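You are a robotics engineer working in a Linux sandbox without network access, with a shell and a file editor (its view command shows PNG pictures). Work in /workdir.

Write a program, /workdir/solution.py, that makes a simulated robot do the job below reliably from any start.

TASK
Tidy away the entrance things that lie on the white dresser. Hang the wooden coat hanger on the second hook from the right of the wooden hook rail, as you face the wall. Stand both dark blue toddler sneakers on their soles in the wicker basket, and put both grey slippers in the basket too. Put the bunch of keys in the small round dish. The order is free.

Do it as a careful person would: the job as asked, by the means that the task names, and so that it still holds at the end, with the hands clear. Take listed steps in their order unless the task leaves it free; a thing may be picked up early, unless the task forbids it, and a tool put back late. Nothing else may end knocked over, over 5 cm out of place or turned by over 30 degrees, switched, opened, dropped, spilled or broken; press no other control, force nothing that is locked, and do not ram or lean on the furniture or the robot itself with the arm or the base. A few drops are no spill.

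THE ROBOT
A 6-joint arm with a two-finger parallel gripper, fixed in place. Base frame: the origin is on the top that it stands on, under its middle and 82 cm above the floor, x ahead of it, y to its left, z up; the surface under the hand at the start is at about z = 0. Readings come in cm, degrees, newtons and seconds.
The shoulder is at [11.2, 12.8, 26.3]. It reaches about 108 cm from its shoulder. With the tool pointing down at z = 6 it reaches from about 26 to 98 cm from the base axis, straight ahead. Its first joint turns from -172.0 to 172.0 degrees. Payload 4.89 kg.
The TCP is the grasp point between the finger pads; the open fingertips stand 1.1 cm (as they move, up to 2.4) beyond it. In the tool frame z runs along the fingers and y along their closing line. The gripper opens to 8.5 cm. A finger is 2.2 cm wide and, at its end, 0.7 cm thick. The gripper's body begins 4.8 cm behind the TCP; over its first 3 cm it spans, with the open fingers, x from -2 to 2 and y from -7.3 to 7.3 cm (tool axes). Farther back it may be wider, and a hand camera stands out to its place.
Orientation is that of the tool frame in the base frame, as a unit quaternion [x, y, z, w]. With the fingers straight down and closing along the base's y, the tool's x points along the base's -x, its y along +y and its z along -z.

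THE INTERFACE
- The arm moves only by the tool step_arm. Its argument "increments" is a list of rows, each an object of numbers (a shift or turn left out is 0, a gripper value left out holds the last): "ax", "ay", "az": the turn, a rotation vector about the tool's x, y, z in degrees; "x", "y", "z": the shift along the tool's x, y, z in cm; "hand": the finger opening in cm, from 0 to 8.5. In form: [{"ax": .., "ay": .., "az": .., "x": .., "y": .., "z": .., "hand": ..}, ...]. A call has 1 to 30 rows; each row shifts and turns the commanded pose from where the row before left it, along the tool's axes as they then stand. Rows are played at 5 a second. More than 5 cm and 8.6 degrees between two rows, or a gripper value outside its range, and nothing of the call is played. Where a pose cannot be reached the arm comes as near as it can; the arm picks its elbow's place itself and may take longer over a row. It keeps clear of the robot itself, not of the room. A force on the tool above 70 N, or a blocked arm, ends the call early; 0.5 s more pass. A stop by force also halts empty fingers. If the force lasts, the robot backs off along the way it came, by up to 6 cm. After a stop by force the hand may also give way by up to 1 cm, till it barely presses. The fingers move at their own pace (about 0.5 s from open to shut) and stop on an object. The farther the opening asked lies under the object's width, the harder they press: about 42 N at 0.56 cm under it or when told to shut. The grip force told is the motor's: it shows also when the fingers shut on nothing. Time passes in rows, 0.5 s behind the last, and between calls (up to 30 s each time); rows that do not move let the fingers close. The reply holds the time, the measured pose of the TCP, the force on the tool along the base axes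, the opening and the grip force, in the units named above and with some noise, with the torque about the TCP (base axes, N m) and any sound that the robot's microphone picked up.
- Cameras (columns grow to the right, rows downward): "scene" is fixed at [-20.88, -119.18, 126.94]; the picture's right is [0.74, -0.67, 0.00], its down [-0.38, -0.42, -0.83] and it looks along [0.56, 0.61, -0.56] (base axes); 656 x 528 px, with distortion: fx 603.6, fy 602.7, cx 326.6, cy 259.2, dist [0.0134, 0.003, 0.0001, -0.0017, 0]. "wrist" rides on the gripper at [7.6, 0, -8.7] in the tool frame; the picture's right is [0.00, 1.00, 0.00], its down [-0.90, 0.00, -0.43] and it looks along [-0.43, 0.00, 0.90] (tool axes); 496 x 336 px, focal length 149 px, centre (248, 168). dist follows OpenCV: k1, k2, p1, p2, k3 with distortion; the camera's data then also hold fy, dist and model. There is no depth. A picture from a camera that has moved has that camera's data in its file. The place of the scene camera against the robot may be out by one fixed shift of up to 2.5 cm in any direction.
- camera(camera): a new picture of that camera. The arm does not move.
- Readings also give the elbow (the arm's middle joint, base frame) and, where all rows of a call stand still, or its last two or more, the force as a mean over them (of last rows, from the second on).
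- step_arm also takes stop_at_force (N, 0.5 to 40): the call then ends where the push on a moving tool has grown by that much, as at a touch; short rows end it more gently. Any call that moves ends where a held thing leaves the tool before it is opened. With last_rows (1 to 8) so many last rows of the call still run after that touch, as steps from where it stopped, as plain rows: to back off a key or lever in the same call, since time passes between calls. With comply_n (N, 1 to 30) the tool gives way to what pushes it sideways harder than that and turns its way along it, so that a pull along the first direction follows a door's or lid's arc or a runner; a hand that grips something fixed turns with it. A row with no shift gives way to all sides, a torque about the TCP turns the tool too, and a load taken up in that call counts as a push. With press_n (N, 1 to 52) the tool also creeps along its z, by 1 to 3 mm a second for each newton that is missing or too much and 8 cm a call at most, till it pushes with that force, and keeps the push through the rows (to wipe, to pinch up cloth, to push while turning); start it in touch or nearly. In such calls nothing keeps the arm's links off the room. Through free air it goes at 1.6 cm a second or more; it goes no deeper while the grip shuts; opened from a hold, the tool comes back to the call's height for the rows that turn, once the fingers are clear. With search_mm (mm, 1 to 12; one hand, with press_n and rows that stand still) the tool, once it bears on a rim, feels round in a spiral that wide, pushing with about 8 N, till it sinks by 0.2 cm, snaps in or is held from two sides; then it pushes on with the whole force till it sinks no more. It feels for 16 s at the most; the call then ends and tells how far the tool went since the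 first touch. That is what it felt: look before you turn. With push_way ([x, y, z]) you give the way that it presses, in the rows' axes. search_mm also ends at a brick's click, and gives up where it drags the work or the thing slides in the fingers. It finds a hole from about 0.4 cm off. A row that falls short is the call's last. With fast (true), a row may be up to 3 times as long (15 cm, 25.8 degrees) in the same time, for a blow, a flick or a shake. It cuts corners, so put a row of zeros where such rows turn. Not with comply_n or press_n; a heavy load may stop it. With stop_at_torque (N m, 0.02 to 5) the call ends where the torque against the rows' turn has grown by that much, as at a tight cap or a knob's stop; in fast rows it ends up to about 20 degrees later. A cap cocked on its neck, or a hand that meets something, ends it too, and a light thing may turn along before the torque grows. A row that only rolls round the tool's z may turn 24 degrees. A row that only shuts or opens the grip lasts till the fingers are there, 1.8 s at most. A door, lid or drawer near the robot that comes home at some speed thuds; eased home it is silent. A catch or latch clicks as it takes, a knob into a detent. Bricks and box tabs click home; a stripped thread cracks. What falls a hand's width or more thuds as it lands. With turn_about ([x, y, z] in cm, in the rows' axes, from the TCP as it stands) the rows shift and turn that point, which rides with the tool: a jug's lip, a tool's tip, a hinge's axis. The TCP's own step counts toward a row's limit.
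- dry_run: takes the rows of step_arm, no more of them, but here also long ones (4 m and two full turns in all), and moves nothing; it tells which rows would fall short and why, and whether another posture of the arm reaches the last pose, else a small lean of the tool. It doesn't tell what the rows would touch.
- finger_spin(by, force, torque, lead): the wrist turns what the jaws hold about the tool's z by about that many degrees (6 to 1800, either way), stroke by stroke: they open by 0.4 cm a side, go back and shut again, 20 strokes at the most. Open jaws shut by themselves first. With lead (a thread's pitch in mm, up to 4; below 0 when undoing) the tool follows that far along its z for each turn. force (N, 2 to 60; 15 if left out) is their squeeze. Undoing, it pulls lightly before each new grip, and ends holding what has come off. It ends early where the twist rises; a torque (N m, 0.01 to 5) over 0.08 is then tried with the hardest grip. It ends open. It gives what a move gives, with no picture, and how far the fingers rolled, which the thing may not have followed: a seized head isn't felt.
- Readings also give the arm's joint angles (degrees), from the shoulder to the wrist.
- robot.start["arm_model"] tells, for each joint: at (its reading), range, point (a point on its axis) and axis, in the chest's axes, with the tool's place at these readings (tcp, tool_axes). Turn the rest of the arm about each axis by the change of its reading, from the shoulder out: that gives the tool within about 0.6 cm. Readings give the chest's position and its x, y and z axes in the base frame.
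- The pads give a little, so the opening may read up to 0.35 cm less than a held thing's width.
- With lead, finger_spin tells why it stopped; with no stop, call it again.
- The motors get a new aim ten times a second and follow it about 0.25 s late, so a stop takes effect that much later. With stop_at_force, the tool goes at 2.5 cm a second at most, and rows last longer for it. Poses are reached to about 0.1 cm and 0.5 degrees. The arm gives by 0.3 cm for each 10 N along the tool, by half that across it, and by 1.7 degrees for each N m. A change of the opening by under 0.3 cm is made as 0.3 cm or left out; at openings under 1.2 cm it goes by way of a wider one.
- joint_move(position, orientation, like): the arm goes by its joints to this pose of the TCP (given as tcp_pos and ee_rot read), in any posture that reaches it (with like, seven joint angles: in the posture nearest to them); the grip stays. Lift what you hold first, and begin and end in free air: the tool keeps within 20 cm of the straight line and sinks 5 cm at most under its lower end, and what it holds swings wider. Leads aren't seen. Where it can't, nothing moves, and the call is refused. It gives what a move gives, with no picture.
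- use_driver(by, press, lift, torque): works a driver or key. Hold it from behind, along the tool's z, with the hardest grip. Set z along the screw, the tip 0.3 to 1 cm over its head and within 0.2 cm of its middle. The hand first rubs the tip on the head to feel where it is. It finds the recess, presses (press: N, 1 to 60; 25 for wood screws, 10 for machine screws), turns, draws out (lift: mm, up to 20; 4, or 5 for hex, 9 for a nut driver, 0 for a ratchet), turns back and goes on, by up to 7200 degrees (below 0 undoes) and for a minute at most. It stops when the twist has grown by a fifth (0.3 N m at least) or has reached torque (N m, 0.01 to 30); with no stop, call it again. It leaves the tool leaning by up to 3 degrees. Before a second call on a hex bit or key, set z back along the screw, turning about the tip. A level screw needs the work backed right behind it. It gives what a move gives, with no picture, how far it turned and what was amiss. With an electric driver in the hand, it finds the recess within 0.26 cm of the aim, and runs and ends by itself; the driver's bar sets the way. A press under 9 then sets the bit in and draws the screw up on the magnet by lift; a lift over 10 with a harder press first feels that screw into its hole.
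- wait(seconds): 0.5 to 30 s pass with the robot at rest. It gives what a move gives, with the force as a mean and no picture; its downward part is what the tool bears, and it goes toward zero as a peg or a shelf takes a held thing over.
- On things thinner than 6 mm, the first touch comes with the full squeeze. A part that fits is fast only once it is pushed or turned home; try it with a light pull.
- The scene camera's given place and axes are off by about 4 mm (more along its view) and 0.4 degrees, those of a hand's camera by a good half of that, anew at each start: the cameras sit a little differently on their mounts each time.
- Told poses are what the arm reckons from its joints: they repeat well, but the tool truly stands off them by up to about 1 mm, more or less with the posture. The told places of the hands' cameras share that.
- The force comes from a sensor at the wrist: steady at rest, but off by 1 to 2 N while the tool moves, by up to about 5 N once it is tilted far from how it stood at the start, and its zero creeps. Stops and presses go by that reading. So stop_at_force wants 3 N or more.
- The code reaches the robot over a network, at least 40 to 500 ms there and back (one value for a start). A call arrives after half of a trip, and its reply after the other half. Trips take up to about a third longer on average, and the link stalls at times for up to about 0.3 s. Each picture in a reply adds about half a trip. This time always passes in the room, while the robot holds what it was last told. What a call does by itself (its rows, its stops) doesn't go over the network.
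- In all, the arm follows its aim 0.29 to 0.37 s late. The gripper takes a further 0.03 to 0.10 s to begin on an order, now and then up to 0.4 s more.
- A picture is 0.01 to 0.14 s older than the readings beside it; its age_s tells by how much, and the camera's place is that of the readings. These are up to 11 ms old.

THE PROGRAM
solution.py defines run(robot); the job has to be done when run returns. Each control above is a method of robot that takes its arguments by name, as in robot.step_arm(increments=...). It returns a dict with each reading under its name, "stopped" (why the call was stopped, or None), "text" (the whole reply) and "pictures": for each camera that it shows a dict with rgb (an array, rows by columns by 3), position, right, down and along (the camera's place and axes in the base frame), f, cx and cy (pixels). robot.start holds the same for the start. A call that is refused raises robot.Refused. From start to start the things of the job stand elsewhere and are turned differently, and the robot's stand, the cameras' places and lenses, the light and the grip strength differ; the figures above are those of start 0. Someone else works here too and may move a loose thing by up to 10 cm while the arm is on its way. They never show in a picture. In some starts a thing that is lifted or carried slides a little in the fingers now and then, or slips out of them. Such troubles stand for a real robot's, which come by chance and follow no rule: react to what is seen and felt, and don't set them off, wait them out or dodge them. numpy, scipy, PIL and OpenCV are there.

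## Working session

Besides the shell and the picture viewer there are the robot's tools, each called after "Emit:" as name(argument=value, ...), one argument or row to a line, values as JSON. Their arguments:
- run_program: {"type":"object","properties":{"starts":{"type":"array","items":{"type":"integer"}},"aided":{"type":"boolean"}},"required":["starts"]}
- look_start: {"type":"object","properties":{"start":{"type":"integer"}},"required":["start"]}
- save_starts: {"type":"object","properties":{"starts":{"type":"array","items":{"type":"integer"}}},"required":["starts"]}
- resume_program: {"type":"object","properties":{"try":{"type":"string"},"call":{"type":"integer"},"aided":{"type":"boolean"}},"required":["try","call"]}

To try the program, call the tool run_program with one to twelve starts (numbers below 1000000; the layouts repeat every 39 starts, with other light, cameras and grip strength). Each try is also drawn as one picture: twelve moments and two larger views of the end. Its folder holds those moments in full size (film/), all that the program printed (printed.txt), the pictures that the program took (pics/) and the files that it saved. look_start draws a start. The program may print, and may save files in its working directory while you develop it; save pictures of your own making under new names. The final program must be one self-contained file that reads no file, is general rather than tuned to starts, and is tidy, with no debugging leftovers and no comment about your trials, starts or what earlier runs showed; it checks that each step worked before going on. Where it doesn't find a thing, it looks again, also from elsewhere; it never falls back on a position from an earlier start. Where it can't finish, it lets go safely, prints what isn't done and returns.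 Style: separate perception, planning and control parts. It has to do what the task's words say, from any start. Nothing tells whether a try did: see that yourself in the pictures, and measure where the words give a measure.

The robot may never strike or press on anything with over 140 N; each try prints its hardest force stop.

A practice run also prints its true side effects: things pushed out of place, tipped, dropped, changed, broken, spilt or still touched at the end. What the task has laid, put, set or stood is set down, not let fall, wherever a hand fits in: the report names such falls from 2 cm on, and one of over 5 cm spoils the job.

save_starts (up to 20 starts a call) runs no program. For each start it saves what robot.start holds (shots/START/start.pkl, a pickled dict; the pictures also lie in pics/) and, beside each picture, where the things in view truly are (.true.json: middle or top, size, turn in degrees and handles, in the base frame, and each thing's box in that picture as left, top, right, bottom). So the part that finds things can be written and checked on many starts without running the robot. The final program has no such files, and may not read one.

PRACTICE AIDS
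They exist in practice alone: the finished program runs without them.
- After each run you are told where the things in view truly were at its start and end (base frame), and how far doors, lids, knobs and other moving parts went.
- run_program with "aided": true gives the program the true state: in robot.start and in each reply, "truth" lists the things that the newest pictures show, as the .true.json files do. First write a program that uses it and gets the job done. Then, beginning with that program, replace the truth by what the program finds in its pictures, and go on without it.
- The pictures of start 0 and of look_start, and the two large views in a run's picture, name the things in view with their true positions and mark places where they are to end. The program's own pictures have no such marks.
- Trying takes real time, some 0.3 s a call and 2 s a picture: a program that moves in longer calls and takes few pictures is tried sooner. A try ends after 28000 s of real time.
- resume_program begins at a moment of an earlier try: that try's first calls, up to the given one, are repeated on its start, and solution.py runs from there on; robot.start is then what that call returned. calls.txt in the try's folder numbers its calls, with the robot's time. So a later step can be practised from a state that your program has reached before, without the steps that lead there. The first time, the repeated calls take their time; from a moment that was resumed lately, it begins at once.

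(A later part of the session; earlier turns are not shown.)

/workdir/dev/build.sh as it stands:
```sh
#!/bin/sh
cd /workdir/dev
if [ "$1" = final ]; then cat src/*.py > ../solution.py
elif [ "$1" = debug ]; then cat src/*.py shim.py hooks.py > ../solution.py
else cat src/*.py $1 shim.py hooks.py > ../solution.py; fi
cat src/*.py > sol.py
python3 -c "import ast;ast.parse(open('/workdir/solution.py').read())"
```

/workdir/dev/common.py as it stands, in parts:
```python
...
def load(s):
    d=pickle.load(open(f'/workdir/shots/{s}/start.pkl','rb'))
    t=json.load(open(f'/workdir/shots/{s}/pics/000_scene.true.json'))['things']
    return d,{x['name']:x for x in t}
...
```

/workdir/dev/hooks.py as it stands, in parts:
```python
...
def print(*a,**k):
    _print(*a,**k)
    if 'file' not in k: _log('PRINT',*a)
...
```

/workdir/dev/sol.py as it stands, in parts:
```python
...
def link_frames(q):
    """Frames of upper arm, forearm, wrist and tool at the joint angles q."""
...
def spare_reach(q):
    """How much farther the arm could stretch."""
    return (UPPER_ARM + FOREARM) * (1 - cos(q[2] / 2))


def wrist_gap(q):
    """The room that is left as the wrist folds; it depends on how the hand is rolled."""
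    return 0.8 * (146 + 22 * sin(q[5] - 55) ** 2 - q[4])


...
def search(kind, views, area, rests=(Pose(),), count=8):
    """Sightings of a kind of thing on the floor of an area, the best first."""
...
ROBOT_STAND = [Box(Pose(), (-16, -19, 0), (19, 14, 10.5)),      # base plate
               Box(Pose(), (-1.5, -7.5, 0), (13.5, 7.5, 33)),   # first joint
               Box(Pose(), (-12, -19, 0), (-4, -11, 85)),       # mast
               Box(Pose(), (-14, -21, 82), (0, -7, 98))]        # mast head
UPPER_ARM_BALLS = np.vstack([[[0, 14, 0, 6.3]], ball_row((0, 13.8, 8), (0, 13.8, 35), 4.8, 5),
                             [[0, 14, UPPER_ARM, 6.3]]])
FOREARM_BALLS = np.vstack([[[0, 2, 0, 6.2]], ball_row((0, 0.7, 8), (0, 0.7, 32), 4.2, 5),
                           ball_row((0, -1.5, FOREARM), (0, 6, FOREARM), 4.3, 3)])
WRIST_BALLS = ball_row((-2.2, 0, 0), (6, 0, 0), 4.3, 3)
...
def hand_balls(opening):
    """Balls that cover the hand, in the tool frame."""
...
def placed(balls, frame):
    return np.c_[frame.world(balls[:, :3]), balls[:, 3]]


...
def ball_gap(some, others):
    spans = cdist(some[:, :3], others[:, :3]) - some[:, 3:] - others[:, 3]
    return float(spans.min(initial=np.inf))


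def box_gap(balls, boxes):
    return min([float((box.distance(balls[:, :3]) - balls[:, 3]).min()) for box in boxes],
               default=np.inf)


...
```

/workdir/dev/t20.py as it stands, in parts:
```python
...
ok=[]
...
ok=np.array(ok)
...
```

Emit:
run_program(
  starts=[2,6,26,29,33,36],
  aided=true,
)

```text
start 2: the program ran to its end; ended at 99 s after 43 calls; force stops 0; side effects: none; picture: runs/038_start2/film.png
truly, at the start (base frame, cm): wooden hanger middle [21.9, -50.6, 0.7], turned 180.0 degrees; fourth hook rail hook top [51.0, -59.4, 66.8], turned 180.0 degrees; right toddler sneaker middle [88.1, -5.3, 3.6], turned -29.0 degrees; basket top [58.0, -45.0, 0.8], turned 180.0 degrees; left toddler sneaker middle [70.9, -3.4, 3.6], turned 33.0 degrees; left kids slipper middle [52.5, -5.8, 2.3], turned 82.0 degrees; right kids slipper middle [31.0, -16.4, 2.2], turned -169.0 degrees; bunch of keys middle [24.9, -27.1, 0.3], turned 44.0 degrees; key dish top [37.5, -4.3, 0.8], turned -171.0 degrees; key cabinet door middle [4.9, -56.7, 56.0], turned to 0.0 degrees (shut 0.0, open 105.0)
truly, at the end (base frame, cm): wooden hanger middle [21.9, -50.6, 0.7], turned 180.0 degrees; fourth hook rail hook top [51.0, -59.4, 66.8], turned 180.0 degrees; right toddler sneaker middle [88.1, -5.3, 3.6], turned -29.0 degrees; left toddler sneaker middle [70.9, -3.4, 3.6], turned 33.0 degrees; left kids slipper middle [52.5, -5.8, 2.3], turned 82.0 degrees; right kids slipper middle [31.0, -16.4, 2.2], turned -169.0 degrees; bunch of keys middle [37.1, -4.1, 1.4], turned 84.0 degrees; key dish top [37.5, -4.2, 0.8], turned -171.0 degrees; trinket dish middle [37.5, -4.2, 1.2], turned -171.0 degrees; top right hall dresser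 drawer middle [31.1, -17.7, -17.1], slid to 0.0 (shut 0.0, open 63.3); right kids sneaker middle [8.0, -28.0, 3.5], turned -96.0 degrees; left kids sneaker middle [-0.6, -28.0, 3.5], turned -88.0 degrees
truly, parts that move: key cabinet door turns from 0 (shut) to 105 (open) degrees: 0 at the start, 0 to 0 on the way, 0 at the end; key cabinet lock turns from 0 (shut) to 90 (open) degrees: 0 at the start, 0 to 0 on the way, 0 at the end; top right hall dresser drawer slides from 0 (shut) to 633 (open) mm: 0 at the start, 0 to 0 on the way, 0 at the end; middle right hall dresser drawer slides from 0 (shut) to 633 (open) mm: 0 at the start, 0 to 0 on the way, 0 at the end
Not done: hanger, sneaker, sneaker, slipper, slipper.

start 6: the program ran to its end; ended at 116 s after 58 calls; force stops 0; side effects: none; picture: runs/038_start6/film.png
truly, at the start (base frame, cm): wooden hanger middle [95.1, 47.4, 0.7], turned -3.0 degrees; fourth hook rail hook top [54.0, 54.4, 66.8], turned 0.0 degrees; right toddler sneaker middle [42.2, -4.0, 3.6], turned -54.0 degrees; basket top [47.0, 40.0, 0.8], turned 0.0 degrees; left toddler sneaker middle [51.8, 13.9, 3.6], turned -108.0 degrees; left kids slipper middle [69.6, 17.8, 2.3], turned -137.0 degrees; right kids slipper middle [73.6, 0.6, 2.2], turned -109.0 degrees; bunch of keys middle [83.4, 22.2, 0.3], turned 36.0 degrees; key dish top [99.9, 0.2, 0.8], turned -50.0 degrees
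truly, at the end (base frame, cm): wooden hanger middle [95.1, 47.4, 0.7], turned -3.0 degrees; fourth hook rail hook top [54.0, 54.4, 66.8], turned 0.0 degrees; right toddler sneaker middle [42.2, -4.0, 3.6], turned -54.0 degrees; left toddler sneaker middle [51.8, 13.9, 3.6], turned -108.0 degrees; left kids slipper middle [69.6, 17.8, 2.3], turned -137.0 degrees; right kids slipper middle [73.6, 0.6, 2.2], turned -109.0 degrees; bunch of keys middle [100.0, 0.3, 1.4], turned -59.0 degrees; key dish top [99.9, 0.2, 0.8], turned -50.0 degrees; trinket dish middle [99.9, 0.2, 1.2], turned -50.0 degrees; cabinet key middle [109.9, 11.2, 0.1], turned 0.0 degrees; right kids sneaker middle [96.9, 23.0, 3.5], turned 84.0 degrees; left kids sneaker middle [105.6, 23.0, 3.5], turned 92.0 degrees; top right hall dresser drawer middle [73.9, 12.7, -17.1], slid to 0.0 (shut 0.0, open 63.3)
truly, parts that move: key cabinet door turns from 0 (shut) to 105 (open) degrees: 0 at the start, 0 to 0 on the way, 0 at the end; top right hall dresser drawer slides from 0 (shut) to 633 (open) mm: 0 at the start, 0 to 0 on the way, 0 at the end
Not done: hanger, sneaker, sneaker, slipper, slipper.

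start 26: the program ran to its end; ended at 95 s after 43 calls; force stops 0; side effects: none; picture: runs/038_start26/film.png
truly, at the start (base frame, cm): wooden hanger middle [105.1, -33.5, 0.7], turned -45.0 degrees; right toddler sneaker middle [47.3, -14.6, 3.6], turned 6.0 degrees; basket top [75.7, -12.0, 0.8], turned -45.0 degrees; left toddler sneaker middle [46.5, -40.0, 3.6], turned 38.0 degrees; left kids slipper middle [61.0, -26.9, 2.3], turned -39.0 degrees; right kids slipper middle [74.2, -44.6, 2.2], turned 45.0 degrees; bunch of keys middle [84.2, -46.9, 0.3], turned -158.0 degrees; key dish top [60.6, -57.3, 0.8], turned -104.0 degrees
truly, at the end (base frame, cm): wooden hanger middle [105.1, -33.5, 0.7], turned -45.0 degrees; right toddler sneaker middle [47.3, -14.6, 3.6], turned 6.0 degrees; left toddler sneaker middle [46.5, -40.0, 3.6], turned 38.0 degrees; left kids slipper middle [61.0, -26.9, 2.3], turned -39.0 degrees; right kids slipper middle [74.2, -44.6, 2.2], turned 45.0 degrees; bunch of keys middle [60.7, -57.7, 1.4], turned -153.0 degrees; key dish top [60.6, -57.3, 0.8], turned -104.0 degrees; trinket dish middle [60.6, -57.3, 1.2], turned -104.0 degrees; top right hall dresser drawer middle [75.4, -50.4, -17.1], slid to 0.0 (shut 0.0, open 63.3); right kids sneaker middle [99.0, -59.4, 3.5], turned 39.0 degrees; left kids sneaker middle [105.0, -65.4, 3.5], turned 47.0 degrees
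truly, parts that move: key cabinet door turns from 0 (shut) to 105 (open) degrees: 0 at the start, 0 to 0 on the way, 0 at the end; top right hall dresser drawer slides from 0 (shut) to 633 (open) mm: 0 at the start, 0 to 0 on the way, 0 at the end; middle right hall dresser drawer slides from 0 (shut) to 633 (open) mm: 0 at the start, 0 to 0 on the way, 0 at the end
Not done: hanger, sneaker, sneaker, slipper, slipper.

start 29: the program ran to its end; ended at 129 s after 68 calls; force stops 0; side effects: none; picture: runs/038_start29/film.png
truly, at the start (base frame, cm): wooden hanger middle [98.1, -26.4, 0.7], turned -45.0 degrees; fourth hook rail hook top [83.7, 0.3, 66.8], turned -45.0 degrees; right toddler sneaker middle [38.9, -14.2, 3.6], turned 134.0 degrees; basket top [68.6, -4.9, 0.8], turned -45.0 degrees; left toddler sneaker middle [26.3, -20.4, 3.6], turned -107.0 degrees; left kids slipper middle [52.8, -24.4, 2.3], turned -122.0 degrees; right kids slipper middle [62.8, -38.2, 2.2], turned -30.0 degrees; bunch of keys middle [79.7, -66.5, 0.3], turned 113.0 degrees; key dish top [69.0, -57.5, 0.8], turned -117.0 degrees
truly, at the end (base frame, cm): wooden hanger middle [98.1, -26.4, 0.7], turned -45.0 degrees; fourth hook rail hook top [83.7, 0.3, 66.8], turned -45.0 degrees; right toddler sneaker middle [38.9, -14.2, 3.6], turned 134.0 degrees; left toddler sneaker middle [26.3, -20.4, 3.6], turned -107.0 degrees; left kids slipper middle [52.8, -24.4, 2.3], turned -122.0 degrees; right kids slipper middle [62.8, -38.2, 2.2], turned -30.0 degrees; bunch of keys middle [68.9, -57.7, 1.5], turned 106.0 degrees; key dish top [69.0, -57.5, 0.8], turned -117.0 degrees; trinket dish middle [69.0, -57.5, 1.2], turned -117.0 degrees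; right kids sneaker middle [91.9, -52.2, 3.5], turned 39.0 degrees; cabinet key middle [92.7, -69.8, 0.1], turned -45.0 degrees; left kids sneaker middle [98.0, -58.3, 3.5], turned 47.0 degrees; top right hall dresser drawer middle [68.3, -43.3, -17.1], slid to 0.0 (shut 0.0, open 63.3)
truly, parts that move: key cabinet door turns from 0 (shut) to 105 (open) degrees: 0 at the start, 0 to 0 on the way, 0 at the end; top right hall dresser drawer slides from 0 (shut) to 633 (open) mm: 0 at the start, 0 to 0 on the way, 0 at the end; middle right hall dresser drawer slides from 0 (shut) to 633 (open) mm: 0 at the start, 0 to 0 on the way, 0 at the end
Not done: hanger, sneaker, sneaker, slipper, slipper.

start 33: the program ran to its end; ended at 175 s after 78 calls; force stops 0; side effects: none; picture: runs/038_start33/film.png
truly, at the start (base frame, cm): wooden hanger middle [105.2, -33.5, 0.7], turned -45.0 degrees; fourth hook rail hook top [90.8, -6.8, 66.8], turned -45.0 degrees; right toddler sneaker middle [37.9, -30.3, 3.6], turned 152.0 degrees; basket top [75.7, -12.0, 0.8], turned -45.0 degrees; left toddler sneaker middle [53.6, -21.7, 3.6], turned 45.0 degrees; left kids slipper middle [64.3, -33.7, 2.3], turned 122.0 degrees; right kids slipper middle [74.2, -44.5, 2.2], turned 45.0 degrees; bunch of keys middle [83.8, -56.2, 0.3], turned -170.0 degrees; key dish top [57.4, -52.3, 0.8], turned 179.0 degrees
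truly, at the end (base frame, cm): wooden hanger middle [105.2, -33.5, 0.7], turned -45.0 degrees; fourth hook rail hook top [90.8, -6.8, 66.8], turned -45.0 degrees; right toddler sneaker middle [37.9, -30.3, 3.6], turned 152.0 degrees; basket top [75.7, -12.0, 0.8], turned -45.0 degrees; left toddler sneaker middle [53.6, -21.7, 3.6], turned 45.0 degrees; left kids slipper middle [64.3, -33.7, 2.3], turned 122.0 degrees; right kids slipper middle [74.2, -44.5, 2.2], turned 45.0 degrees; bunch of keys middle [57.5, -52.4, 1.4], turned -177.0 degrees; key dish top [57.4, -52.3, 0.8], turned 179.0 degrees; trinket dish middle [57.4, -52.3, 1.2], turned 179.0 degrees; top right hall dresser drawer middle [75.4, -50.3, -17.1], slid to 0.0 (shut 0.0, open 63.3); hat basket middle [75.7, -12.0, 6.5], turned -45.0 degrees; right kids sneaker middle [99.0, -59.3, 3.5], turned 39.0 degrees
truly, parts that move: key cabinet door turns from 0 (shut) to 105 (open) degrees: 0 at the start, 0 to 0 on the way, 0 at the end; top right hall dresser drawer slides from 0 (shut) to 633 (open) mm: 0 at the start, 0 to 0 on the way, 0 at the end; middle right hall dresser drawer slides from 0 (shut) to 633 (open) mm: 0 at the start, 0 to 0 on the way, 0 at the end
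Not done: hanger, sneaker, sneaker, slipper, slipper.

start 36: the program ran to its end; ended at 93 s after 43 calls; force stops 0; side effects: none; picture: runs/038_start36/film.png
truly, at the start (base frame, cm): wooden hanger middle [105.1, -33.5, 0.7], turned -45.0 degrees; fourth hook rail hook top [90.8, -6.8, 66.8], turned -45.0 degrees; right toddler sneaker middle [45.4, -13.3, 3.6], turned -151.0 degrees; basket top [75.7, -12.0, 0.8], turned -45.0 degrees; left toddler sneaker middle [51.3, -26.3, 3.6], turned 38.0 degrees; left kids slipper middle [43.6, -43.3, 2.3], turned -117.0 degrees; right kids slipper middle [73.6, -57.1, 2.2], turned 141.0 degrees; bunch of keys middle [86.1, -46.2, 0.3], turned -158.0 degrees; key dish top [60.0, -59.4, 0.8], turned 47.0 degrees
truly, at the end (base frame, cm): wooden hanger middle [105.1, -33.5, 0.7], turned -45.0 degrees; fourth hook rail hook top [90.8, -6.8, 66.8], turned -45.0 degrees; right toddler sneaker middle [45.4, -13.3, 3.6], turned -151.0 degrees; basket top [75.7, -12.0, 0.8], turned -45.0 degrees; left toddler sneaker middle [51.3, -26.3, 3.6], turned 38.0 degrees; left kids slipper middle [43.6, -43.3, 2.3], turned -117.0 degrees; right kids slipper middle [73.6, -57.1, 2.2], turned 141.0 degrees; bunch of keys middle [60.1, -59.5, 1.4], turned -159.0 degrees; key dish top [60.0, -59.4, 0.8], turned 47.0 degrees; trinket dish middle [60.0, -59.4, 1.2], turned 47.0 degrees; right kids sneaker middle [99.0, -59.4, 3.5], turned 39.0 degrees
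truly, parts that move: key cabinet door turns from 0 (shut) to 105 (open) degrees: 0 at the start, 0 to 0 on the way, 0 at the end
Not done: hanger, sneaker, sneaker, slipper, slipper.
```

```bash
cd /workdir/runs; for s in 2 6 26 29 33 36; do echo == $s; grep -h "RIM\|freeing\|plan_keys_slide\|plan_keys_pinch\|PRINT" 038_start$s/log.txt | cut -c1-190; done
```

```text
== 2
[22] RIM 18.499999999999993 None False
[22] plan_keys_pinch [ 24.8 -27.    1.1] q [-79  26 152 178  90 147] tilt 0 open 8.5 slide None (0.0s) plan_keys_grasp<plan_keys_grasp<reach_for<pick_keys
[34] plan_keys_freeing shift [0. 0. 0.] room 4.4 (0.0s) lift_keys<pick_keys<put_keys_in_dish<work_on
[43] PRINT Not done: hanger, sneaker, sneaker, slipper, slipper.
== 6
[22] RIM 21.00000000000003 (25, 5) True
[36] plan_keys_pinch [96.2  5.3  1.1] q [ -5  78  27 105  90  43] tilt 0 open 8.5 slide None (0.0s) plan_keys_grasp<plan_keys_grasp<reach_for<pick_keys
[48] plan_keys_freeing shift [-0.5  3.   0. ] room -0.9 (0.0s) lift_keys<pick_keys<put_keys_in_dish<work_on
[58] PRINT Not done: hanger, sneaker, sneaker, slipper, slipper.
== 26
[22] RIM 17.999999999999986 (0, 5) False
[22] plan_keys_pinch [ 84.  -46.9   1.1] q [-39  80  23 103  90  27] tilt 0 open 8.5 slide None (0.0s) plan_keys_grasp<plan_keys_grasp<reach_for<pick_keys
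[34] plan_keys_freeing shift [0. 0. 0.] room 2.1 (0.0s) lift_keys<pick_keys<put_keys_in_dish<work_on
[43] PRINT Not done: hanger, sneaker, sneaker, slipper, slipper.
== 29
[22] RIM 6.299999999999994 (0, 20) True
[34] plan_keys_pinch None (0.0s) plan_keys_grasp<plan_keys_grasp<reach_for<pick_keys
[34] plan_keys_slide [ 75.7 -63.3   3.2] q [-51  77  29 116  88 166] tilt 10 open 0.0 slide [ 2.47629442 11.74171904  0.        ] (0.4s) plan_keys_grasp<plan_keys_grasp<reach_for<pick_keys
[46] plan_keys_pinch [ 77.7 -50.4   1.1] q [-44  71  40 112  90 -68] tilt 0 open 8.5 slide None (0.0s) plan_keys_grasp<plan_keys_grasp<reach_for<pick_keys
[59] plan_keys_freeing shift [0. 0. 0.] room 3.3 (0.0s) lift_keys<pick_keys<put_keys_in_dish<work_on
[68] PRINT Not done: hanger, sneaker, sneaker, slipper, slipper.
== 33
[22] RIM 19.0 (0, 15) True
[31] RIM 9.89999999999998 (0, 5) True
[43] plan_keys_pinch None (0.0s) plan_keys_grasp<plan_keys_grasp<reach_for<pick_keys
[43] plan_keys_slide [ 65.6 -55.5   3.1] q [-53  58  67 130  89 165] tilt 5 open 0.0 slide [-0.33260819  9.99446706  0.        ] (0.6s) plan_keys_grasp<plan_keys_grasp<reach_for<pick_keys
[55] plan_keys_pinch [ 64.  -44.5   1.2] q [ -47   52   84  138   93 -138] tilt 4 open 8.5 slide None (0.0s) plan_keys_grasp<plan_keys_grasp<reach_for<pick_keys
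[68] plan_keys_freeing shift [0.9 0.3 0. ] room 0.6 (0.0s) lift_keys<pick_keys<put_keys_in_dish<work_on
[78] PRINT Not done: hanger, sneaker, sneaker, slipper, slipper.
== 36
[22] RIM 21.500000000000036 (30, 45) False
[22] plan_keys_pinch [ 86.2 -46.2   1.2] q [ -38   81   22  106   92 -151] tilt 4 open 8.5 slide None (0.0s) plan_keys_grasp<plan_keys_grasp<reach_for<pick_keys
[34] plan_keys_freeing shift [0. 0. 0.] room 7.3 (0.0s) lift_keys<pick_keys<put_keys_in_dish<work_on
[43] PRINT Not done: hanger, sneaker, sneaker, slipper, slipper.
```

```bash
cd /workdir/dev; sh build.sh debug
```

```text
(no output)
```

Emit:
run_program(
  starts=[224,227],
  aided=true,
)

```text
start 224: the program ran to its end; ended at 562 s after 252 calls; force stops 0; side effects: none; picture: runs/039_start224/film.png
truly, at the start (base frame, cm): wooden hanger middle [98.1, -26.5, 0.7], turned -45.0 degrees; fourth hook rail hook top [83.7, 0.3, 66.8], turned -45.0 degrees; right toddler sneaker middle [38.9, -14.2, 3.6], turned 134.0 degrees; basket top [68.6, -4.9, 0.8], turned -45.0 degrees; left toddler sneaker middle [26.3, -20.4, 3.6], turned -107.0 degrees; left kids slipper middle [52.7, -24.4, 2.3], turned -122.0 degrees; right kids slipper middle [62.8, -38.2, 2.2], turned -30.0 degrees; bunch of keys middle [79.7, -66.5, 0.3], turned 113.0 degrees; key dish top [69.0, -57.6, 0.8], turned -117.0 degrees
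truly, at the end (base frame, cm): wooden hanger middle [84.5, 1.0, 55.3], turned -47.0 degrees; fourth hook rail hook top [83.7, 0.3, 66.8], turned -45.0 degrees; right toddler sneaker middle [66.3, -2.2, 4.4], turned -137.0 degrees; basket top [68.6, -5.0, 0.8], turned -45.0 degrees; left toddler sneaker middle [71.5, -7.2, 4.4], turned -135.0 degrees; left kids slipper middle [77.7, -12.8, 3.1], turned -132.0 degrees; right kids slipper middle [59.8, 3.4, 3.0], turned 52.0 degrees; bunch of keys middle [69.0, -57.0, 1.5], turned 107.0 degrees; key dish top [69.0, -57.5, 0.8], turned -117.0 degrees; hat basket middle [68.6, -5.0, 6.5], turned -45.0 degrees; folding umbrella middle [36.3, 5.4, 2.6], turned 45.0 degrees; wallet middle [60.5, 20.9, 0.9], turned -35.0 degrees
truly, parts that move: key cabinet door turns from 0 (shut) to 105 (open) degrees: 0 at the start, 0 to 0 on the way, 0 at the end; top right hall dresser drawer slides from 0 (shut) to 633 (open) mm: 0 at the start, 0 to 0 on the way, 0 at the end; middle right hall dresser drawer slides from 0 (shut) to 633 (open) mm: 0 at the start, 0 to 0 on the way, 0 at the end
Trouble: the fingers did not get round the sneaker.
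Trouble: the fingers did not get round the sneaker.
Trouble: the fingers did not get round the sneaker.
Trouble: the fingers did not get round the hanger.
Trouble: the fingers did not get round the hanger.
Trouble: the fingers did not get round the hanger.
Everything is tidied away.

start 227: the program ran to its end; ended at 461 s after 205 calls; force stops 0; side effects: none; picture: runs/039_start227/film.png
truly, at the start (base frame, cm): wooden hanger middle [91.0, -19.4, 0.7], turned -45.0 degrees; fourth hook rail hook top [76.6, 7.4, 66.8], turned -45.0 degrees; right toddler sneaker middle [35.9, 1.7, 3.6], turned 130.0 degrees; basket top [61.5, 2.1, 0.8], turned -45.0 degrees; left toddler sneaker middle [25.1, -20.2, 3.6], turned -77.0 degrees; left kids slipper middle [37.4, -35.3, 2.3], turned 111.0 degrees; right kids slipper middle [55.1, -24.7, 2.2], turned 12.0 degrees; bunch of keys middle [60.8, -56.0, 0.3], turned 30.0 degrees; key dish top [76.5, -67.6, 0.8], turned 21.0 degrees
truly, at the end (base frame, cm): wooden hanger middle [77.3, 8.0, 55.3], turned -46.0 degrees; fourth hook rail hook top [76.6, 7.4, 66.8], turned -45.0 degrees; right toddler sneaker middle [58.3, 5.8, 4.4], turned 43.0 degrees; basket top [61.5, 2.1, 0.8], turned -45.0 degrees; left toddler sneaker middle [62.4, -1.4, 4.4], turned -138.0 degrees; left kids slipper middle [68.7, -6.2, 3.1], turned 41.0 degrees; right kids slipper middle [52.8, 9.9, 3.0], turned 50.0 degrees; bunch of keys middle [76.7, -67.6, 1.4], turned -129.0 degrees; key dish top [76.5, -67.6, 0.8], turned 20.0 degrees; hat basket middle [61.5, 2.1, 6.5], turned -45.0 degrees; folding umbrella middle [29.2, 12.5, 2.6], turned 45.0 degrees; wallet middle [53.4, 28.0, 0.9], turned -35.0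 degrees
truly, parts that move: key cabinet door turns from 0 (shut) to 105 (open) degrees: 0 at the start, 0 to 0 on the way, 0 at the end; top right hall dresser drawer slides from 0 (shut) to 633 (open) mm: 0 at the start, 0 to 0 on the way, 0 at the end; key cabinet lock turns from 0 (shut) to 90 (open) degrees: 0 at the start, 0 to 0 on the way, 0 at the end
Trouble: the hanger has sagged in the fingers.
Everything is tidied away.
```

```bash
cd /workdir/runs; grep -n -B7 "PRINT Trouble" 039_start224/log.txt | cut -c1-230 | head -70; echo; grep -h "STOP" 039_start227/log.txt | cut -c1-260
```

```text
79-[78] search sneaker 0.39 seen 1.0 at [65.9 -2.4  0.8] yaw -134 tilt 0 | err [-0.4 -0.2 -0. ] 3 ttilt 0 (0.6s) best_sighting<follow<check_shoe<inspect
80-[78] refine sneaker 0.42 seen 1.0 at [65.7 -2.8  0.9] yaw -137 tilt 4 | err [-0.4 -0.6  0. ] 0 ttilt 0 (0.0s) follow<check_shoe<inspect<work_on
81-[78] plan_shoe_grasp [ 27.4 -18.8   4. ] q [ -69   16  159  175   90 -140] tilt 0 open 7.2 slide None (0.0s) reach_for<pick<stow_shoe<work_on
82-[80] refine sneaker 0.50 seen 1.0 at [ 26.1 -20.6   0. ] yaw -110 tilt 0 | err [-0.2 -0.2 -0. ] -3 ttilt 0 (0.0s) best_sighting<follow<reach_for<pick
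83-[80] search sneaker 0.49 seen 1.0 at [ 26.1 -20.6   0. ] yaw -109 tilt 0 | err [-0.2 -0.2 -0. ] -2 ttilt 0; 0.23@5,-18 (0.2s) best_sighting<follow<reach_for<pick
84-[82] refine sneaker 0.45 seen 1.0 at [ 26.1 -20.5   0. ] yaw -108 tilt 0 | err [-0.2 -0.1 -0. ] -1 ttilt 0 (0.0s) confirm<reach_for<pick<stow_shoe
85-[83] out of reach, approached as far as the arm can: row 9 (row 9: the arm would meet the robot's body; short by 0.5 cm and 0.0 degrees) straight<move<pick<stow_shoe
86:[83] PRINT Trouble: the fingers did not get round the sneaker.
--
111-[88] refine sneaker 0.38 seen 1.0 at [65.6 -2.8  0.9] yaw -136 tilt 6 | err [-0.3 -0.8  0. ] 1 ttilt 0 (0.0s) follow<check_shoe<inspect<work_on
112-[90] refine sneaker 0.53 seen 1.0 at [ 26.7 -20.7   0. ] yaw -111 tilt 0 | err [ 0.4 -0.3 -0. ] -4 ttilt 0 (0.0s) best_sighting<follow<find<check_shoe
113-[90] search sneaker 0.53 seen 1.0 at [ 26.7 -20.7   0. ] yaw -111 tilt 0 | err [ 0.4 -0.3 -0. ] -4 ttilt 0 (0.2s) best_sighting<follow<find<check_shoe
114-[90] plan_shoe_grasp [ 27.3 -19.3   4. ] q [ -70   16  159  174   90 -139] tilt 0 open 7.2 slide None (0.0s) reach_for<pick<stow_shoe<work_on
115-[93] refine sneaker 0.48 seen 1.0 at [ 26.1 -20.5   0. ] yaw -109 tilt 0 | err [-0.2 -0.1 -0. ] -2 ttilt 0 (0.0s) best_sighting<follow<reach_for<pick
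116-[93] search sneaker 0.48 seen 1.0 at [ 26.1 -20.5   0. ] yaw -109 tilt 0 | err [-0.2 -0.1 -0. ] -2 ttilt 0; 0.23@7,-5 (0.2s) best_sighting<follow<reach_for<pick
117-[95] refine sneaker 0.48 seen 1.0 at [ 26.1 -20.6   0. ] yaw -106 tilt 0 | err [-0.2 -0.2 -0. ] 1 ttilt 0 (0.0s) confirm<reach_for<pick<stow_shoe
118:[96] PRINT Trouble: the fingers did not get round the sneaker.
--
131-[101] refine sneaker 0.41 seen 1.0 at [66.4 -1.8  0.7] yaw -129 tilt 8 | err [ 0.4 -0.  -0.1] 8 ttilt 0 (0.0s) follow<check_shoe<inspect<work_on
132-[103] refine sneaker 0.52 seen 1.0 at [ 26.7 -20.7   0. ] yaw -111 tilt 0 | err [ 0.4 -0.3 -0. ] -4 ttilt 0 (0.0s) best_sighting<follow<find<check_shoe
133-[103] search sneaker 0.49 seen 1.0 at [ 26.5 -21.4   0. ] yaw -108 tilt 0 | err [ 0.2 -1.  -0. ] -1 ttilt 0 (0.2s) best_sighting<follow<find<check_shoe
134-[103] plan_shoe_grasp [ 27.3 -19.3   4. ] q [ -70   16  159  174   90 -139] tilt 0 open 7.2 slide None (0.0s) reach_for<pick<stow_shoe<work_on
135-[106] refine sneaker 0.49 seen 1.0 at [ 26.2 -20.5   0. ] yaw -109 tilt 0 | err [-0.1 -0.1 -0. ] -2 ttilt 0 (0.0s) best_sighting<follow<reach_for<pick
136-[106] search sneaker 0.49 seen 1.0 at [ 26.2 -20.5   0. ] yaw -109 tilt 0 | err [-0.1 -0.1 -0. ] -2 ttilt 0; 0.25@6,-5 (0.2s) best_sighting<follow<reach_for<pick
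137-[108] refine sneaker 0.47 seen 1.0 at [ 26.1 -20.4   0. ] yaw -107 tilt 0 | err [-0.2 -0.   0. ] 0 ttilt 0 (0.0s) confirm<reach_for<pick<stow_shoe
138:[109] PRINT Trouble: the fingers did not get round the sneaker.
--
166-[116] plan_hanger_grasp [ 91.5 -22.7   2.4] q [-24  66  55 132  88 169] tilt 12 open 6.3 slide None (0.1s) reach_for<pick<hang_hanger<work_on
167-[118] refine hanger 0.57 seen 1.0 at [ 98.5 -26.9   0. ] yaw -45 tilt 0 | err [ 0.4 -0.4 -0. ] 0 ttilt 0 (0.1s) best_sighting<follow<reach_for<pick
168-[118] search hanger 0.57 seen 1.0 at [ 98.5 -26.8   0. ] yaw -44 tilt 0 | err [ 0.4 -0.3 -0. ] 1 ttilt 0 (0.3s) best_sighting<follow<reach_for<pick
169-[118] plan_hanger_grasp [ 92.2 -23.6   2.4] q [-25  67  52 131  88 169] tilt 12 open 6.3 slide None (0.1s) reach_for<pick<hang_hanger<work_on
170-[120] refine hanger 0.58 seen 1.0 at [ 98.5 -26.9   0. ] yaw -45 tilt 0 | err [ 0.4 -0.4 -0. ] 0 ttilt 0 (0.1s) best_sighting<follow<reach_for<pick
171-[120] search hanger 0.56 seen 1.0 at [ 98.4 -26.8   0. ] yaw -44 tilt 0 | err [ 0.3 -0.3 -0. ] 1 ttilt 0 (0.3s) best_sighting<follow<reach_for<pick
172-[122] refine hanger 0.54 seen 0.9 at [ 98.7 -27.    0. ] yaw -45 tilt 0 | err [ 0.6 -0.5 -0. ] 0 ttilt 0 (0.1s) confirm<reach_for<pick<hang_hanger
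173:[123] PRINT Trouble: the fingers did not get round the hanger.
174-[128] refine hanger 0.57 seen 1.0 at [ 98.6 -27.    0. ] yaw -45 tilt 0 | err [ 0.5 -0.5 -0. ] 0 ttilt 0 (0.1s) best_sighting<follow<find<check_hanger
175-[128] search hanger 0.56 seen 1.0 at [ 98.  -26.4   0. ] yaw -46 tilt 0 | err [-0.1  0.1 -0. ] -1 ttilt 0 (0.3s) best_sighting<follow<find<check_hanger
176-[128] plan_hanger_grasp [ 92.3 -23.7   2.4] q [-25  67  51 130  88 169] tilt 12 open 6.3 slide None (0.1s) reach_for<pick<hang_hanger<work_on
177-[130] refine hanger 0.58 seen 1.0 at [ 98.6 -26.9   0. ] yaw -45 tilt 0 | err [ 0.5 -0.4 -0. ] 0 ttilt 0 (0.1s) best_sighting<follow<reach_for<pick
178-[130] search hanger 0.56 seen 1.0 at [ 98.3 -26.7   0. ] yaw -44 tilt 0 | err [ 0.2 -0.2 -0. ] 1 ttilt 0 (0.3s) best_sighting<follow<reach_for<pick
179-[132] refine hanger 0.53 seen 0.9 at [ 98.7 -27.    0. ] yaw -45 tilt 0 | err [ 0.6 -0.5 -0. ] 0 ttilt 0 (0.1s) confirm<reach_for<pick<hang_hanger
180:[133] PRINT Trouble: the fingers did not get round the hanger.
181-[138] refine hanger 0.57 seen 1.0 at [ 98.6 -27.    0. ] yaw -45 tilt 0 | err [ 0.5 -0.5 -0. ] 0 ttilt 0 (0.1s) best_sighting<follow<find<check_hanger
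182-[138] search hanger 0.56 seen 1.0 at [ 98.  -26.4   0. ] yaw -46 tilt 0 | err [-0.1  0.1  0. ] -1 ttilt 0 (0.3s) best_sighting<follow<find<check_hanger
183-[138] plan_hanger_grasp [ 92.3 -23.7   2.4] q [-25  67  51 130  88 169] tilt 12 open 6.3 slide None (0.1s) reach_for<pick<hang_hanger<work_on
184-[140] refine hanger 0.58 seen 1.0 at [ 98.6 -26.9   0. ] yaw -45 tilt 0 | err [ 0.5 -0.4 -0. ] 0 ttilt 0 (0.1s) best_sighting<follow<reach_for<pick
185-[140] search hanger 0.56 seen 1.0 at [ 98.4 -26.8   0. ] yaw -44 tilt 0 | err [ 0.3 -0.3 -0. ] 1 ttilt 0 (0.3s) best_sighting<follow<reach_for<pick
186-[142] refine hanger 0.53 seen 0.9 at [ 98.4 -26.9   0. ] yaw -44 tilt 0 | err [ 0.3 -0.4 -0. ] 1 ttilt 0 (0.1s) confirm<reach_for<pick<hang_hanger
187:[143] PRINT Trouble: the fingers did not get round the hanger.

[34] STOP stopped in row 15: the force on the tool changed by as much as was asked; the commanded po straight<move<set_down<stow_shoe [67.  -6.3  4.9] [-0.1 -1.7  0.2] [-15  38   0 113 165  98 117]
[54] STOP stopped in row 15: the force on the tool changed by as much as was asked; the commanded po straight<move<set_down<stow_shoe [52.8  8.1  4.6] [-0.3 -0.4 -0.1] [-12  28   0 121 136  81 122]
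[116] STOP stopped in row 14: the held thing left the tool; the commanded pose is now the measured on straight<move<put_back<recover [ 69.5 -39.9   8.3] [-0.6 -0.9  0.8] [-44  47   0  80 130  86  31]
[162] STOP stopped in row 3: the force on the tool changed by as much as was asked; the commanded pos straight<move<thread_hanger<hang_hanger [78.8 -0.4 54.6] [ 1.  -4.9  1.8] [-30  18   0  92 158  21  80]
[178] STOP stopped in row 7: the force on the tool changed by as much as was asked; the commanded pos straight<pinch_flat<pick_keys<put_keys_in_dish [ 60.4 -55.6   1. ] [-0.4 -0.8  1.9] [-56  57   0  71 128  90   4]
```

```bash
cd /workdir/runs; cat ../dev/shim.py; sed -n 186,260p 039_start224/log.txt | grep -v "search\|refine" | cut -c1-250; grep -h "out of reach\|short" 0[23]*/log.txt | cut -c1-200 | sed 's/^\[[0-9]*\]//' | sort | uniq -c | sort -rn | head -30
```

```text
# ---------------- practice only ----------------
import pickle as _pickle, sys as _sys
_SHOTS=[]; _TRUTH={}; _TAG=['']; _LOG=open('log.txt','w'); _N=[0]
def _log(*a): print('[%d]'%_N[0],*a,file=_LOG); _LOG.flush()
def _where(k=2):
    fr=_sys._getframe(k); names=[]
    while fr is not None and len(names)<9:
        if fr.f_code.co_name[0] not in '_<' and fr.f_code.co_name not in('picture','view','run'): names.append(fr.f_code.co_name)
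        fr=fr.f_back
    return '<'.join(names[:4])
class _Spy:
    def __init__(s,r): s.r=r; s.start=r.start; s.Refused=r.Refused; s.last=r.start; s._keep(r.start,'start')
    def _keep(s,r,tag):
        if 'tcp_pos' in r: s.last=r
        for x in r.get('truth') or []: _TRUTH[x['name']]=x
        for cam,c in (r.get('pictures') or {}).items():
            l=s.last; c=dict(c); c['rgb']=cv2.imencode('.png',c['rgb'])[1]
            c.update(cam=cam,tag=tag,truth=r.get('truth'),tcp=l['tcp_pos'],quat=l['ee_rot'],width=l['gripper_width'],call=_N[0]); _SHOTS.append(c)
    def __getattr__(s,name):
        f=getattr(s.r,name)
        def g(**k):
            _N[0]+=1; r=f(**k); w=_where()
            s._keep(r,'%d %s'%(_N[0],_TAG[0] or w))
            if r.get('stopped'): _log('STOP',r['stopped'][:90],w,np.round(r['tcp_pos'],1),np.round(r['contact_force'],1),np.round(r['joint angles']).astype(int))
            for l in r['text'].split('\n'):
                if name!='dry_run' and ('sound' in l or 'heard' in l or 'short' in l): _log(l[:150],w)
            return r
        return g
_run=run
def run(robot):
    try: _run(_Spy(robot))
    finally: _pickle.dump(_SHOTS,open('shots.pkl','wb'))
[143] PRINT Trouble: the fingers did not get round the hanger.
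[150] plan_keys_pinch None (0.0s) plan_keys_grasp<reach_for<pick_keys<put_keys_in_dish
[150] plan_keys_slide [ 79.9 -67.2   3.3] q [-52  82  25 130  82 162] tilt 25 open 0.0 slide [-0.95824523 17.97447541  0.        ] (0.6s) plan_keys_grasp<reach_for<pick_keys<put_keys_in_dish
[157] STOP stopped in row 6: the force on the tool changed by as much as was asked; the commanded pos straight<move<slide_keys<pick_keys [ 80.  -67.6   3.3] [ 0.4 -1.7  1.4] [-52  83   0  22 129  82 164]
[162] plan_keys_pinch [ 78.8 -49.    1.1] q [-43  71  40 112  90 -65] tilt 0 open 8.5 slide None (0.0s) plan_keys_grasp<reach_for<pick_keys<put_keys_in_dish
[170] STOP stopped in row 7: the force on the tool changed by as much as was asked; the commanded pos straight<pinch_flat<pick_keys<put_keys_in_dish [ 78.2 -48.6   1.1] [-0.6  0.1  1.3] [-43  70   0  44 114  90 -66]
[175] plan_keys_freeing shift [0. 0. 0.] room 4.8 (0.0s) lift_keys<pick_keys<put_keys_in_dish<work_on
[176] plan_keys_drop [ 69.1 -57.6   3.7] q [-51  65  49 114  90 -69] tilt 0 open  slide  (0.0s) carry_keys<put_keys_in_dish<work_on<tidy
[178] plan_keys_drop [ 68.7 -57.1   3.7] q [-51  64  51 115  90 -69] tilt 0 open  slide  (0.0s) carry_keys<put_keys_in_dish<work_on<tidy
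[188] plan_shoe_grasp [ 27.2 -19.3   4. ] q [ -70   16  159  174   90 -139] tilt 0 open 7.2 slide None (0.0s) reach_for<pick<stow_shoe<work_on
[197] see_held_shoe sneaker 0.48 seen 0.9 at [ 25.9 -20.3  15.8] yaw -107 tilt 1 | err [-0.1  0.1  0. ] 1 ttilt 0 (0.6s) see_load<pick<stow_shoe<work_on
[197] plan_shoe_drop [72.3 -6.8  5. ] q [-17  42  95 137  90 -62] tilt 0 open  slide  (0.0s) plan_shoe_in_basket<plan<stow_shoe<work_on
[199] see_held_shoe sneaker 0.40 seen 0.9 at [71.  -7.4 15.8] yaw -135 tilt 1 | err [-0.3 -0.1 -0.1] 0 ttilt 0 (0.6s) see_load<stow_shoe<work_on<tidy
[199] plan_shoe_drop [72.5 -6.7  5.1] q [-17  42  94 137  90 -62] tilt 0 open  slide  (0.0s) plan_shoe_in_basket<plan<stow_shoe<work_on
[202] STOP stopped in row 16: the force on the tool changed by as much as was asked; the commanded po straight<move<set_down<stow_shoe [72.5 -6.7  5. ] [ 0.5 -0.4  1.1] [-17  42   0  94 136  90 -62]
[206] plan_hanger_grasp [ 91.3 -23.1   2.4] q [-24  66  55 132  88 170] tilt 12 open 6.3 slide None (0.1s) reach_for<pick<hang_hanger<work_on
[208] plan_hanger_grasp [ 92.2 -23.6   2.4] q [-25  67  52 130  88 169] tilt 12 open 6.3 slide None (0.1s) reach_for<pick<hang_hanger<work_on
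[217] see_held_hanger hanger 0.49 seen 0.8 at [ 98.5 -27.   14.8] yaw -42 tilt 3 | err [ 0.4 -0.1 -0.4] 1 ttilt 3 (2.9s) see_load<pick<hang_hanger<work_on
[219] see_held_hanger hanger 0.51 seen 0.8 at [ 98.4 -27.2  16.4] yaw -42 tilt 2 | err [ 0.3 -0.3 -0.3] 1 ttilt 3 (2.7s) see_load<pick<hang_hanger<work_on
[219] plan_hanger_aside [ 69.4 -32.    2.7] q [-39  47  96 154  85 156] tilt 12 open 6.3 slide None (0.0s) hang_hanger<work_on<tidy
[223] see_held_hanger hanger 0.52 seen 0.8 at [ 73.1 -10.2  50.1] yaw -50 tilt 63 | err [ 0.7  0.  -0.2] -4 ttilt 62 (2.8s) see_load<thread_hanger<hang_hanger<work_on
[225] see_held_hanger hanger 0.56 seen 0.8 at [74.3 -9.  62.3] yaw -49 tilt 64 | err [ 0.7  0.  -0.2] -3 ttilt 63 (3.1s) see_load<thread_hanger<hang_hanger<work_on
      2  PRINT Trouble: a straight move leads out of reach.
      1  out of reach, approached as far as the arm can: row 9 (row 9: the arm would meet the robot's body; short by 0.5 cm and 0.0 degrees) straight<move<pick<stow_shoe
      1  out of reach, approached as far as the arm can: row 2 (row 2: joint 6 at its end (1 is at the shoulder); short by 3.1 cm and 1.0 degrees) along<travel<thread_hanger<hang_hanger
      1  out of reach, approached as far as the arm can: row 2 (row 2: joint 6 at its end (1 is at the shoulder); short by 2.8 cm and 1.0 degrees) along<travel<thread_hanger<hang_hanger
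```

```bash
cd /workdir/dev; sed -n 95,211p src/10_geometry.py; python - <<'EOF'
import sol, numpy as np
from sol import *
for q in ([-69,16,159,175,90,-140],[-70,16,159,174,90,-139]):
    q=np.array(q,float)
    upper, fore, wrist, tool = link_frames(q)
    upper, fore = placed(UPPER_ARM_BALLS, upper), placed(FOREARM_BALLS, fore)
    wrist, hand = placed(WRIST_BALLS, wrist), placed(hand_balls(7.2), tool)
    every = np.vstack([upper[3:], fore, wrist, hand])
    print(tool.p,[round(box_gap(every,[b]),1) for b in ROBOT_STAND],ball_gap(np.vstack([wrist, hand]), upper),ball_gap(hand, fore[:6]), ball_gap(hand, fore[6:]) + 0.8, wrist_gap(q),spare_reach(q), ball_gap(fore[2:],upper[:4]))
EOF
grep -h "plan_shoe_grasp\|plan_keys_pinch\|plan_keys_drop\|plan_shoe_drop\|plan_hanger_grasp" ../runs/0[23]*/log.txt | python -c "
import sys,re,collections
C=collections.Counter()
for l in sys.stdin:
    m=re.search(r'q \[(.*?)\]',l)
    if m:
        q=list(map(int,m.group(1).split()))
        if q[2]>=152: C[(l.split()[1],q[2],q[1]//5*5,q[3]//5*5)]+=1
for k in sorted(C): print(k,C[k])"
```

```text
        return Rotation.from_matrix(self.R.T @ other.R).as_rotvec(degrees=True)

    def gap(self, other):
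        """Distance and angle to another frame."""
        return (float(np.linalg.norm(other.p - self.p)),
                float(np.linalg.norm(self.turn_to(other))))

    def toward(self, other, share):
        turn = Rotation.from_rotvec(share * self.turn_to(other), degrees=True)
        return Pose(self.p + share * (other.p - self.p), self.R @ turn.as_matrix())

    def line_to(self, other, count=5):
        return [self.toward(other, share) for share in np.linspace(0, 1, count)]


@dataclass
class Box:
    """A box that spans low..high in a frame."""
    frame: Pose
    low: tuple
    high: tuple

    def distance(self, points):
        local = self.frame.local(points)
        out = np.maximum(np.subtract(self.low, local), local - self.high)
        return np.linalg.norm(np.maximum(out, 0), axis=-1) + np.minimum(out.max(-1), 0)

    def floor(self, cell):
        """A table of points over its bottom face."""
        xs, ys = (np.arange(self.low[axis], self.high[axis], cell) for axis in (0, 1))
        return self.frame.world(np.stack(np.meshgrid(xs, ys, self.low[2]), -1)[:, :, 0])


# ---- The arm and the hand ---------------------------------------------------

SHOULDER = np.array([6.0, 0.0, 26.3])     # on the first joint's axis
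UPPER_ARM, FOREARM, SIDE_OFFSET, WRIST_LINK, TOOL_LENGTH = 42.5, 39.2, 13.4, 10.0, 24.2
JOINT_RANGE = np.array([[-168, 168], [-45, 108], [11, 160],
                        [-62, 270], [9, 166], [-173.5, 173.5]], float)
TOOL_DOWN = np.diag([-1.0, 1.0, -1.0])
LENS = np.array([7.6, 0.0, -8.7])         # the wrist camera in the tool frame
FULL_OPENING = 8.5
FINGER_HALF_WIDTH = 1.1


def link_frames(q):
    """Frames of upper arm, forearm, wrist and tool at the joint angles q."""
    swing = rot_z(q[0])
    upper = Pose(SHOULDER, swing @ rot_y(q[1]))
    fore = upper @ Pose((0, 0, UPPER_ARM), rot_y(q[2]))
    wrist = fore @ Pose((0, SIDE_OFFSET, FOREARM), rot_y(-q[3]))
    tool = wrist @ Pose((WRIST_LINK, 0, 0), rot_x(90 - q[4]) @ TOOL_DOWN @ rot_z(q[5]))
    return upper, fore, wrist, tool.back(-TOOL_LENGTH)


def tool_at(q):
    return link_frames(q)[3]


def joints_for(tool, slack=0.0):
    """The joint angles for a tool pose, elbow up, or None where there are none."""
    centre = tool.back(TOOL_LENGTH).p - SHOULDER
    radius = np.hypot(centre[0], centre[1])
    if radius < SIDE_OFFSET + 2:
        return None
    q1 = wrap(bearing(centre) - np.degrees(np.arcsin(SIDE_OFFSET / radius)))
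    swing = rot_z(q1)
    along = swing.T @ tool.R[:, 2]
    q5 = np.degrees(np.arccos(np.clip(along[1], -1, 1)))
    pitch = bearing((-along[2], -along[0]))
    x, _, z = swing.T @ centre - WRIST_LINK * rot_y(pitch)[:, 0]
    bend = (x * x + z * z - UPPER_ARM ** 2 - FOREARM ** 2) / (2 * UPPER_ARM * FOREARM)
    if abs(bend) > 1:
        return None
    q3 = np.degrees(np.arccos(bend))
    q2 = bearing((z, x)) - bearing((UPPER_ARM + FOREARM * bend, FOREARM * sin(q3)))
    q4 = (q2 + q3 - pitch + 76) % 360 - 76
    roll = (swing @ rot_y(pitch) @ rot_x(90 - q5) @ TOOL_DOWN).T @ tool.R
    q = np.array([q1, q2, q3, q4, q5, bearing(roll[:, 0])])
    inside = (q >= JOINT_RANGE[:, 0] - slack) & (q <= JOINT_RANGE[:, 1] + slack)
    return q if inside.all() else None


def joints_along(poses, slack=0.0):
    """The joint angles for poses that follow each other, or None if the arm cannot follow."""
    path = []
    for pose in poses:
        q = joints_for(pose, slack)
        if q is None or (path and np.abs(q - path[-1]).max() > 60):
            return None
        path.append(q)
    return path


def spare_reach(q):
    """How much farther the arm could stretch."""
    return (UPPER_ARM + FOREARM) * (1 - cos(q[2] / 2))


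def wrist_gap(q):
    """The room that is left as the wrist folds; it depends on how the hand is rolled."""
    return 0.8 * (146 + 22 * sin(q[5] - 55) ** 2 - q[4])


def fingertip(opening):
    """How far the fingertips stand beyond the TCP; they swing forward as they shut."""
    return np.sqrt(5.715 ** 2 - (opening / 2 - 0.65) ** 2) - 3.34


def tool_axes(yaw, pitch=0.0, lean=0.0):
    """Axes of a tool that points down with its camera toward yaw.

    Pitch swings the fingers toward the camera's side, which lifts the camera;
    lean swings them to the left of it.
    """
    return rot_z(yaw) @ rot_x(lean) @ rot_y(-pitch) @ np.diag([1.0, -1.0, -1.0])

[ 27.51615589 -18.65976575   3.90278991] [1.6, 1.4, 9.7, 12.9] 2.4699353810349374 8.761994628514522 4.691021775659511 45.97897644669695 66.81135756729155 6.112989172971393
[ 27.04224854 -18.63412376   3.73195163] [1.2, 1.4, 9.5, 12.8] 2.4756180784216655 8.835903020493195 4.691021775659511 45.830061182841455 66.81135756729155 6.11298917297139
('plan_keys_drop', 154, 15, 170) 4
('plan_keys_pinch', 152, 25, 175) 2
('plan_shoe_grasp', 152, 15, 170) 4
('plan_shoe_grasp', 153, 15, 160) 1
('plan_shoe_grasp', 153, 15, 170) 8
('plan_shoe_grasp', 154, 15, 160) 1
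('plan_shoe_grasp', 154, 15, 170) 1
('plan_shoe_grasp', 155, 15, 170) 3
('plan_shoe_grasp', 156, 10, 160) 1
('plan_shoe_grasp', 156, 15, 160) 1
('plan_shoe_grasp', 156, 15, 170) 6
('plan_shoe_grasp', 157, 10, 140) 1
('plan_shoe_grasp', 158, 5, 140) 2
('plan_shoe_grasp', 159, 15, 170) 3
('plan_shoe_grasp', 159, 15, 175) 1
('plan_shoe_grasp', 160, 15, 175) 1
```

```bash
cd /workdir/dev; f=$(ls ../runs/*/dry.pkl | tail -1); echo $f; python - "$f" <<'EOF'
import sol, numpy as np, pickle, re, sys
from sol import *
D=pickle.load(open(sys.argv[1],'rb'))
def terms(q):
    upper, fore, wrist, tool = link_frames(q)
    upper, fore = placed(UPPER_ARM_BALLS, upper), placed(FOREARM_BALLS, fore)
    wrist, hand = placed(WRIST_BALLS, wrist), placed(hand_balls(8.5), tool)
    every = np.vstack([upper[3:], fore, wrist, hand])
    return np.array([box_gap(every,[b]) for b in ROBOT_STAND]+[ball_gap(np.vstack([wrist, hand]), upper),ball_gap(hand, fore[:6]), ball_gap(hand, fore[6:]) + 0.8, wrist_gap(q)])
import collections
bad=collections.defaultdict(list); ok=collections.defaultdict(list)
for Q,t in D:
    m=re.search(r'row (\d+): the arm would meet',t)
    if m:
        T=terms(Q[int(m.group(1))]); bad[int(T.argmin())].append(round(T.min(),1))
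    elif 'short' not in t:
        T=terms(Q[-1]); 
        if T.min()<3: ok[int(T.argmin())].append(round(T.min(),1))
for k in range(8): print(k,'bad',sorted(bad[k])[-8:],'ok',sorted(ok[k])[:8])
EOF
```

```text
../runs/016_start8/dry.pkl
0 bad [np.float64(0.4)] ok [np.float64(-1.3), np.float64(0.0), np.float64(2.5)]
1 bad [np.float64(-1.5), np.float64(-1.1)] ok [np.float64(0.3), np.float64(1.5), np.float64(2.1), np.float64(2.2)]
2 bad [np.float64(-1.1)] ok [np.float64(-1.1), np.float64(-1.0), np.float64(-0.6), np.float64(-0.4), np.float64(-0.3), np.float64(-0.1), np.float64(0.3), np.float64(0.4)]
3 bad [np.float64(-0.2), np.float64(0.6), np.float64(1.8)] ok [np.float64(-2.0), np.float64(-1.9), np.float64(-1.0), np.float64(0.9), np.float64(2.0)]
4 bad [np.float64(2.2)] ok []
5 bad [] ok [np.float64(-0.8), np.float64(-0.2), np.float64(-0.1), np.float64(0.3), np.float64(0.4), np.float64(1.5), np.float64(2.5), np.float64(2.7)]
6 bad [] ok [np.float64(-2.0), np.float64(-1.9), np.float64(-1.9), np.float64(-1.4), np.float64(-1.3), np.float64(-1.2), np.float64(-1.1), np.float64(-1.1)]
7 bad [np.float64(0.1), np.float64(0.3), np.float64(0.5), np.float64(0.8), np.float64(0.8), np.float64(1.1), np.float64(1.1), np.float64(1.3)] ok [np.float64(-6.2), np.float64(-4.2), np.float64(-3.5), np.float64(-3.5), np.float64(-2.4), np.float64(-2.3), np.float64(-1.8), np.float64(-1.4)]
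```

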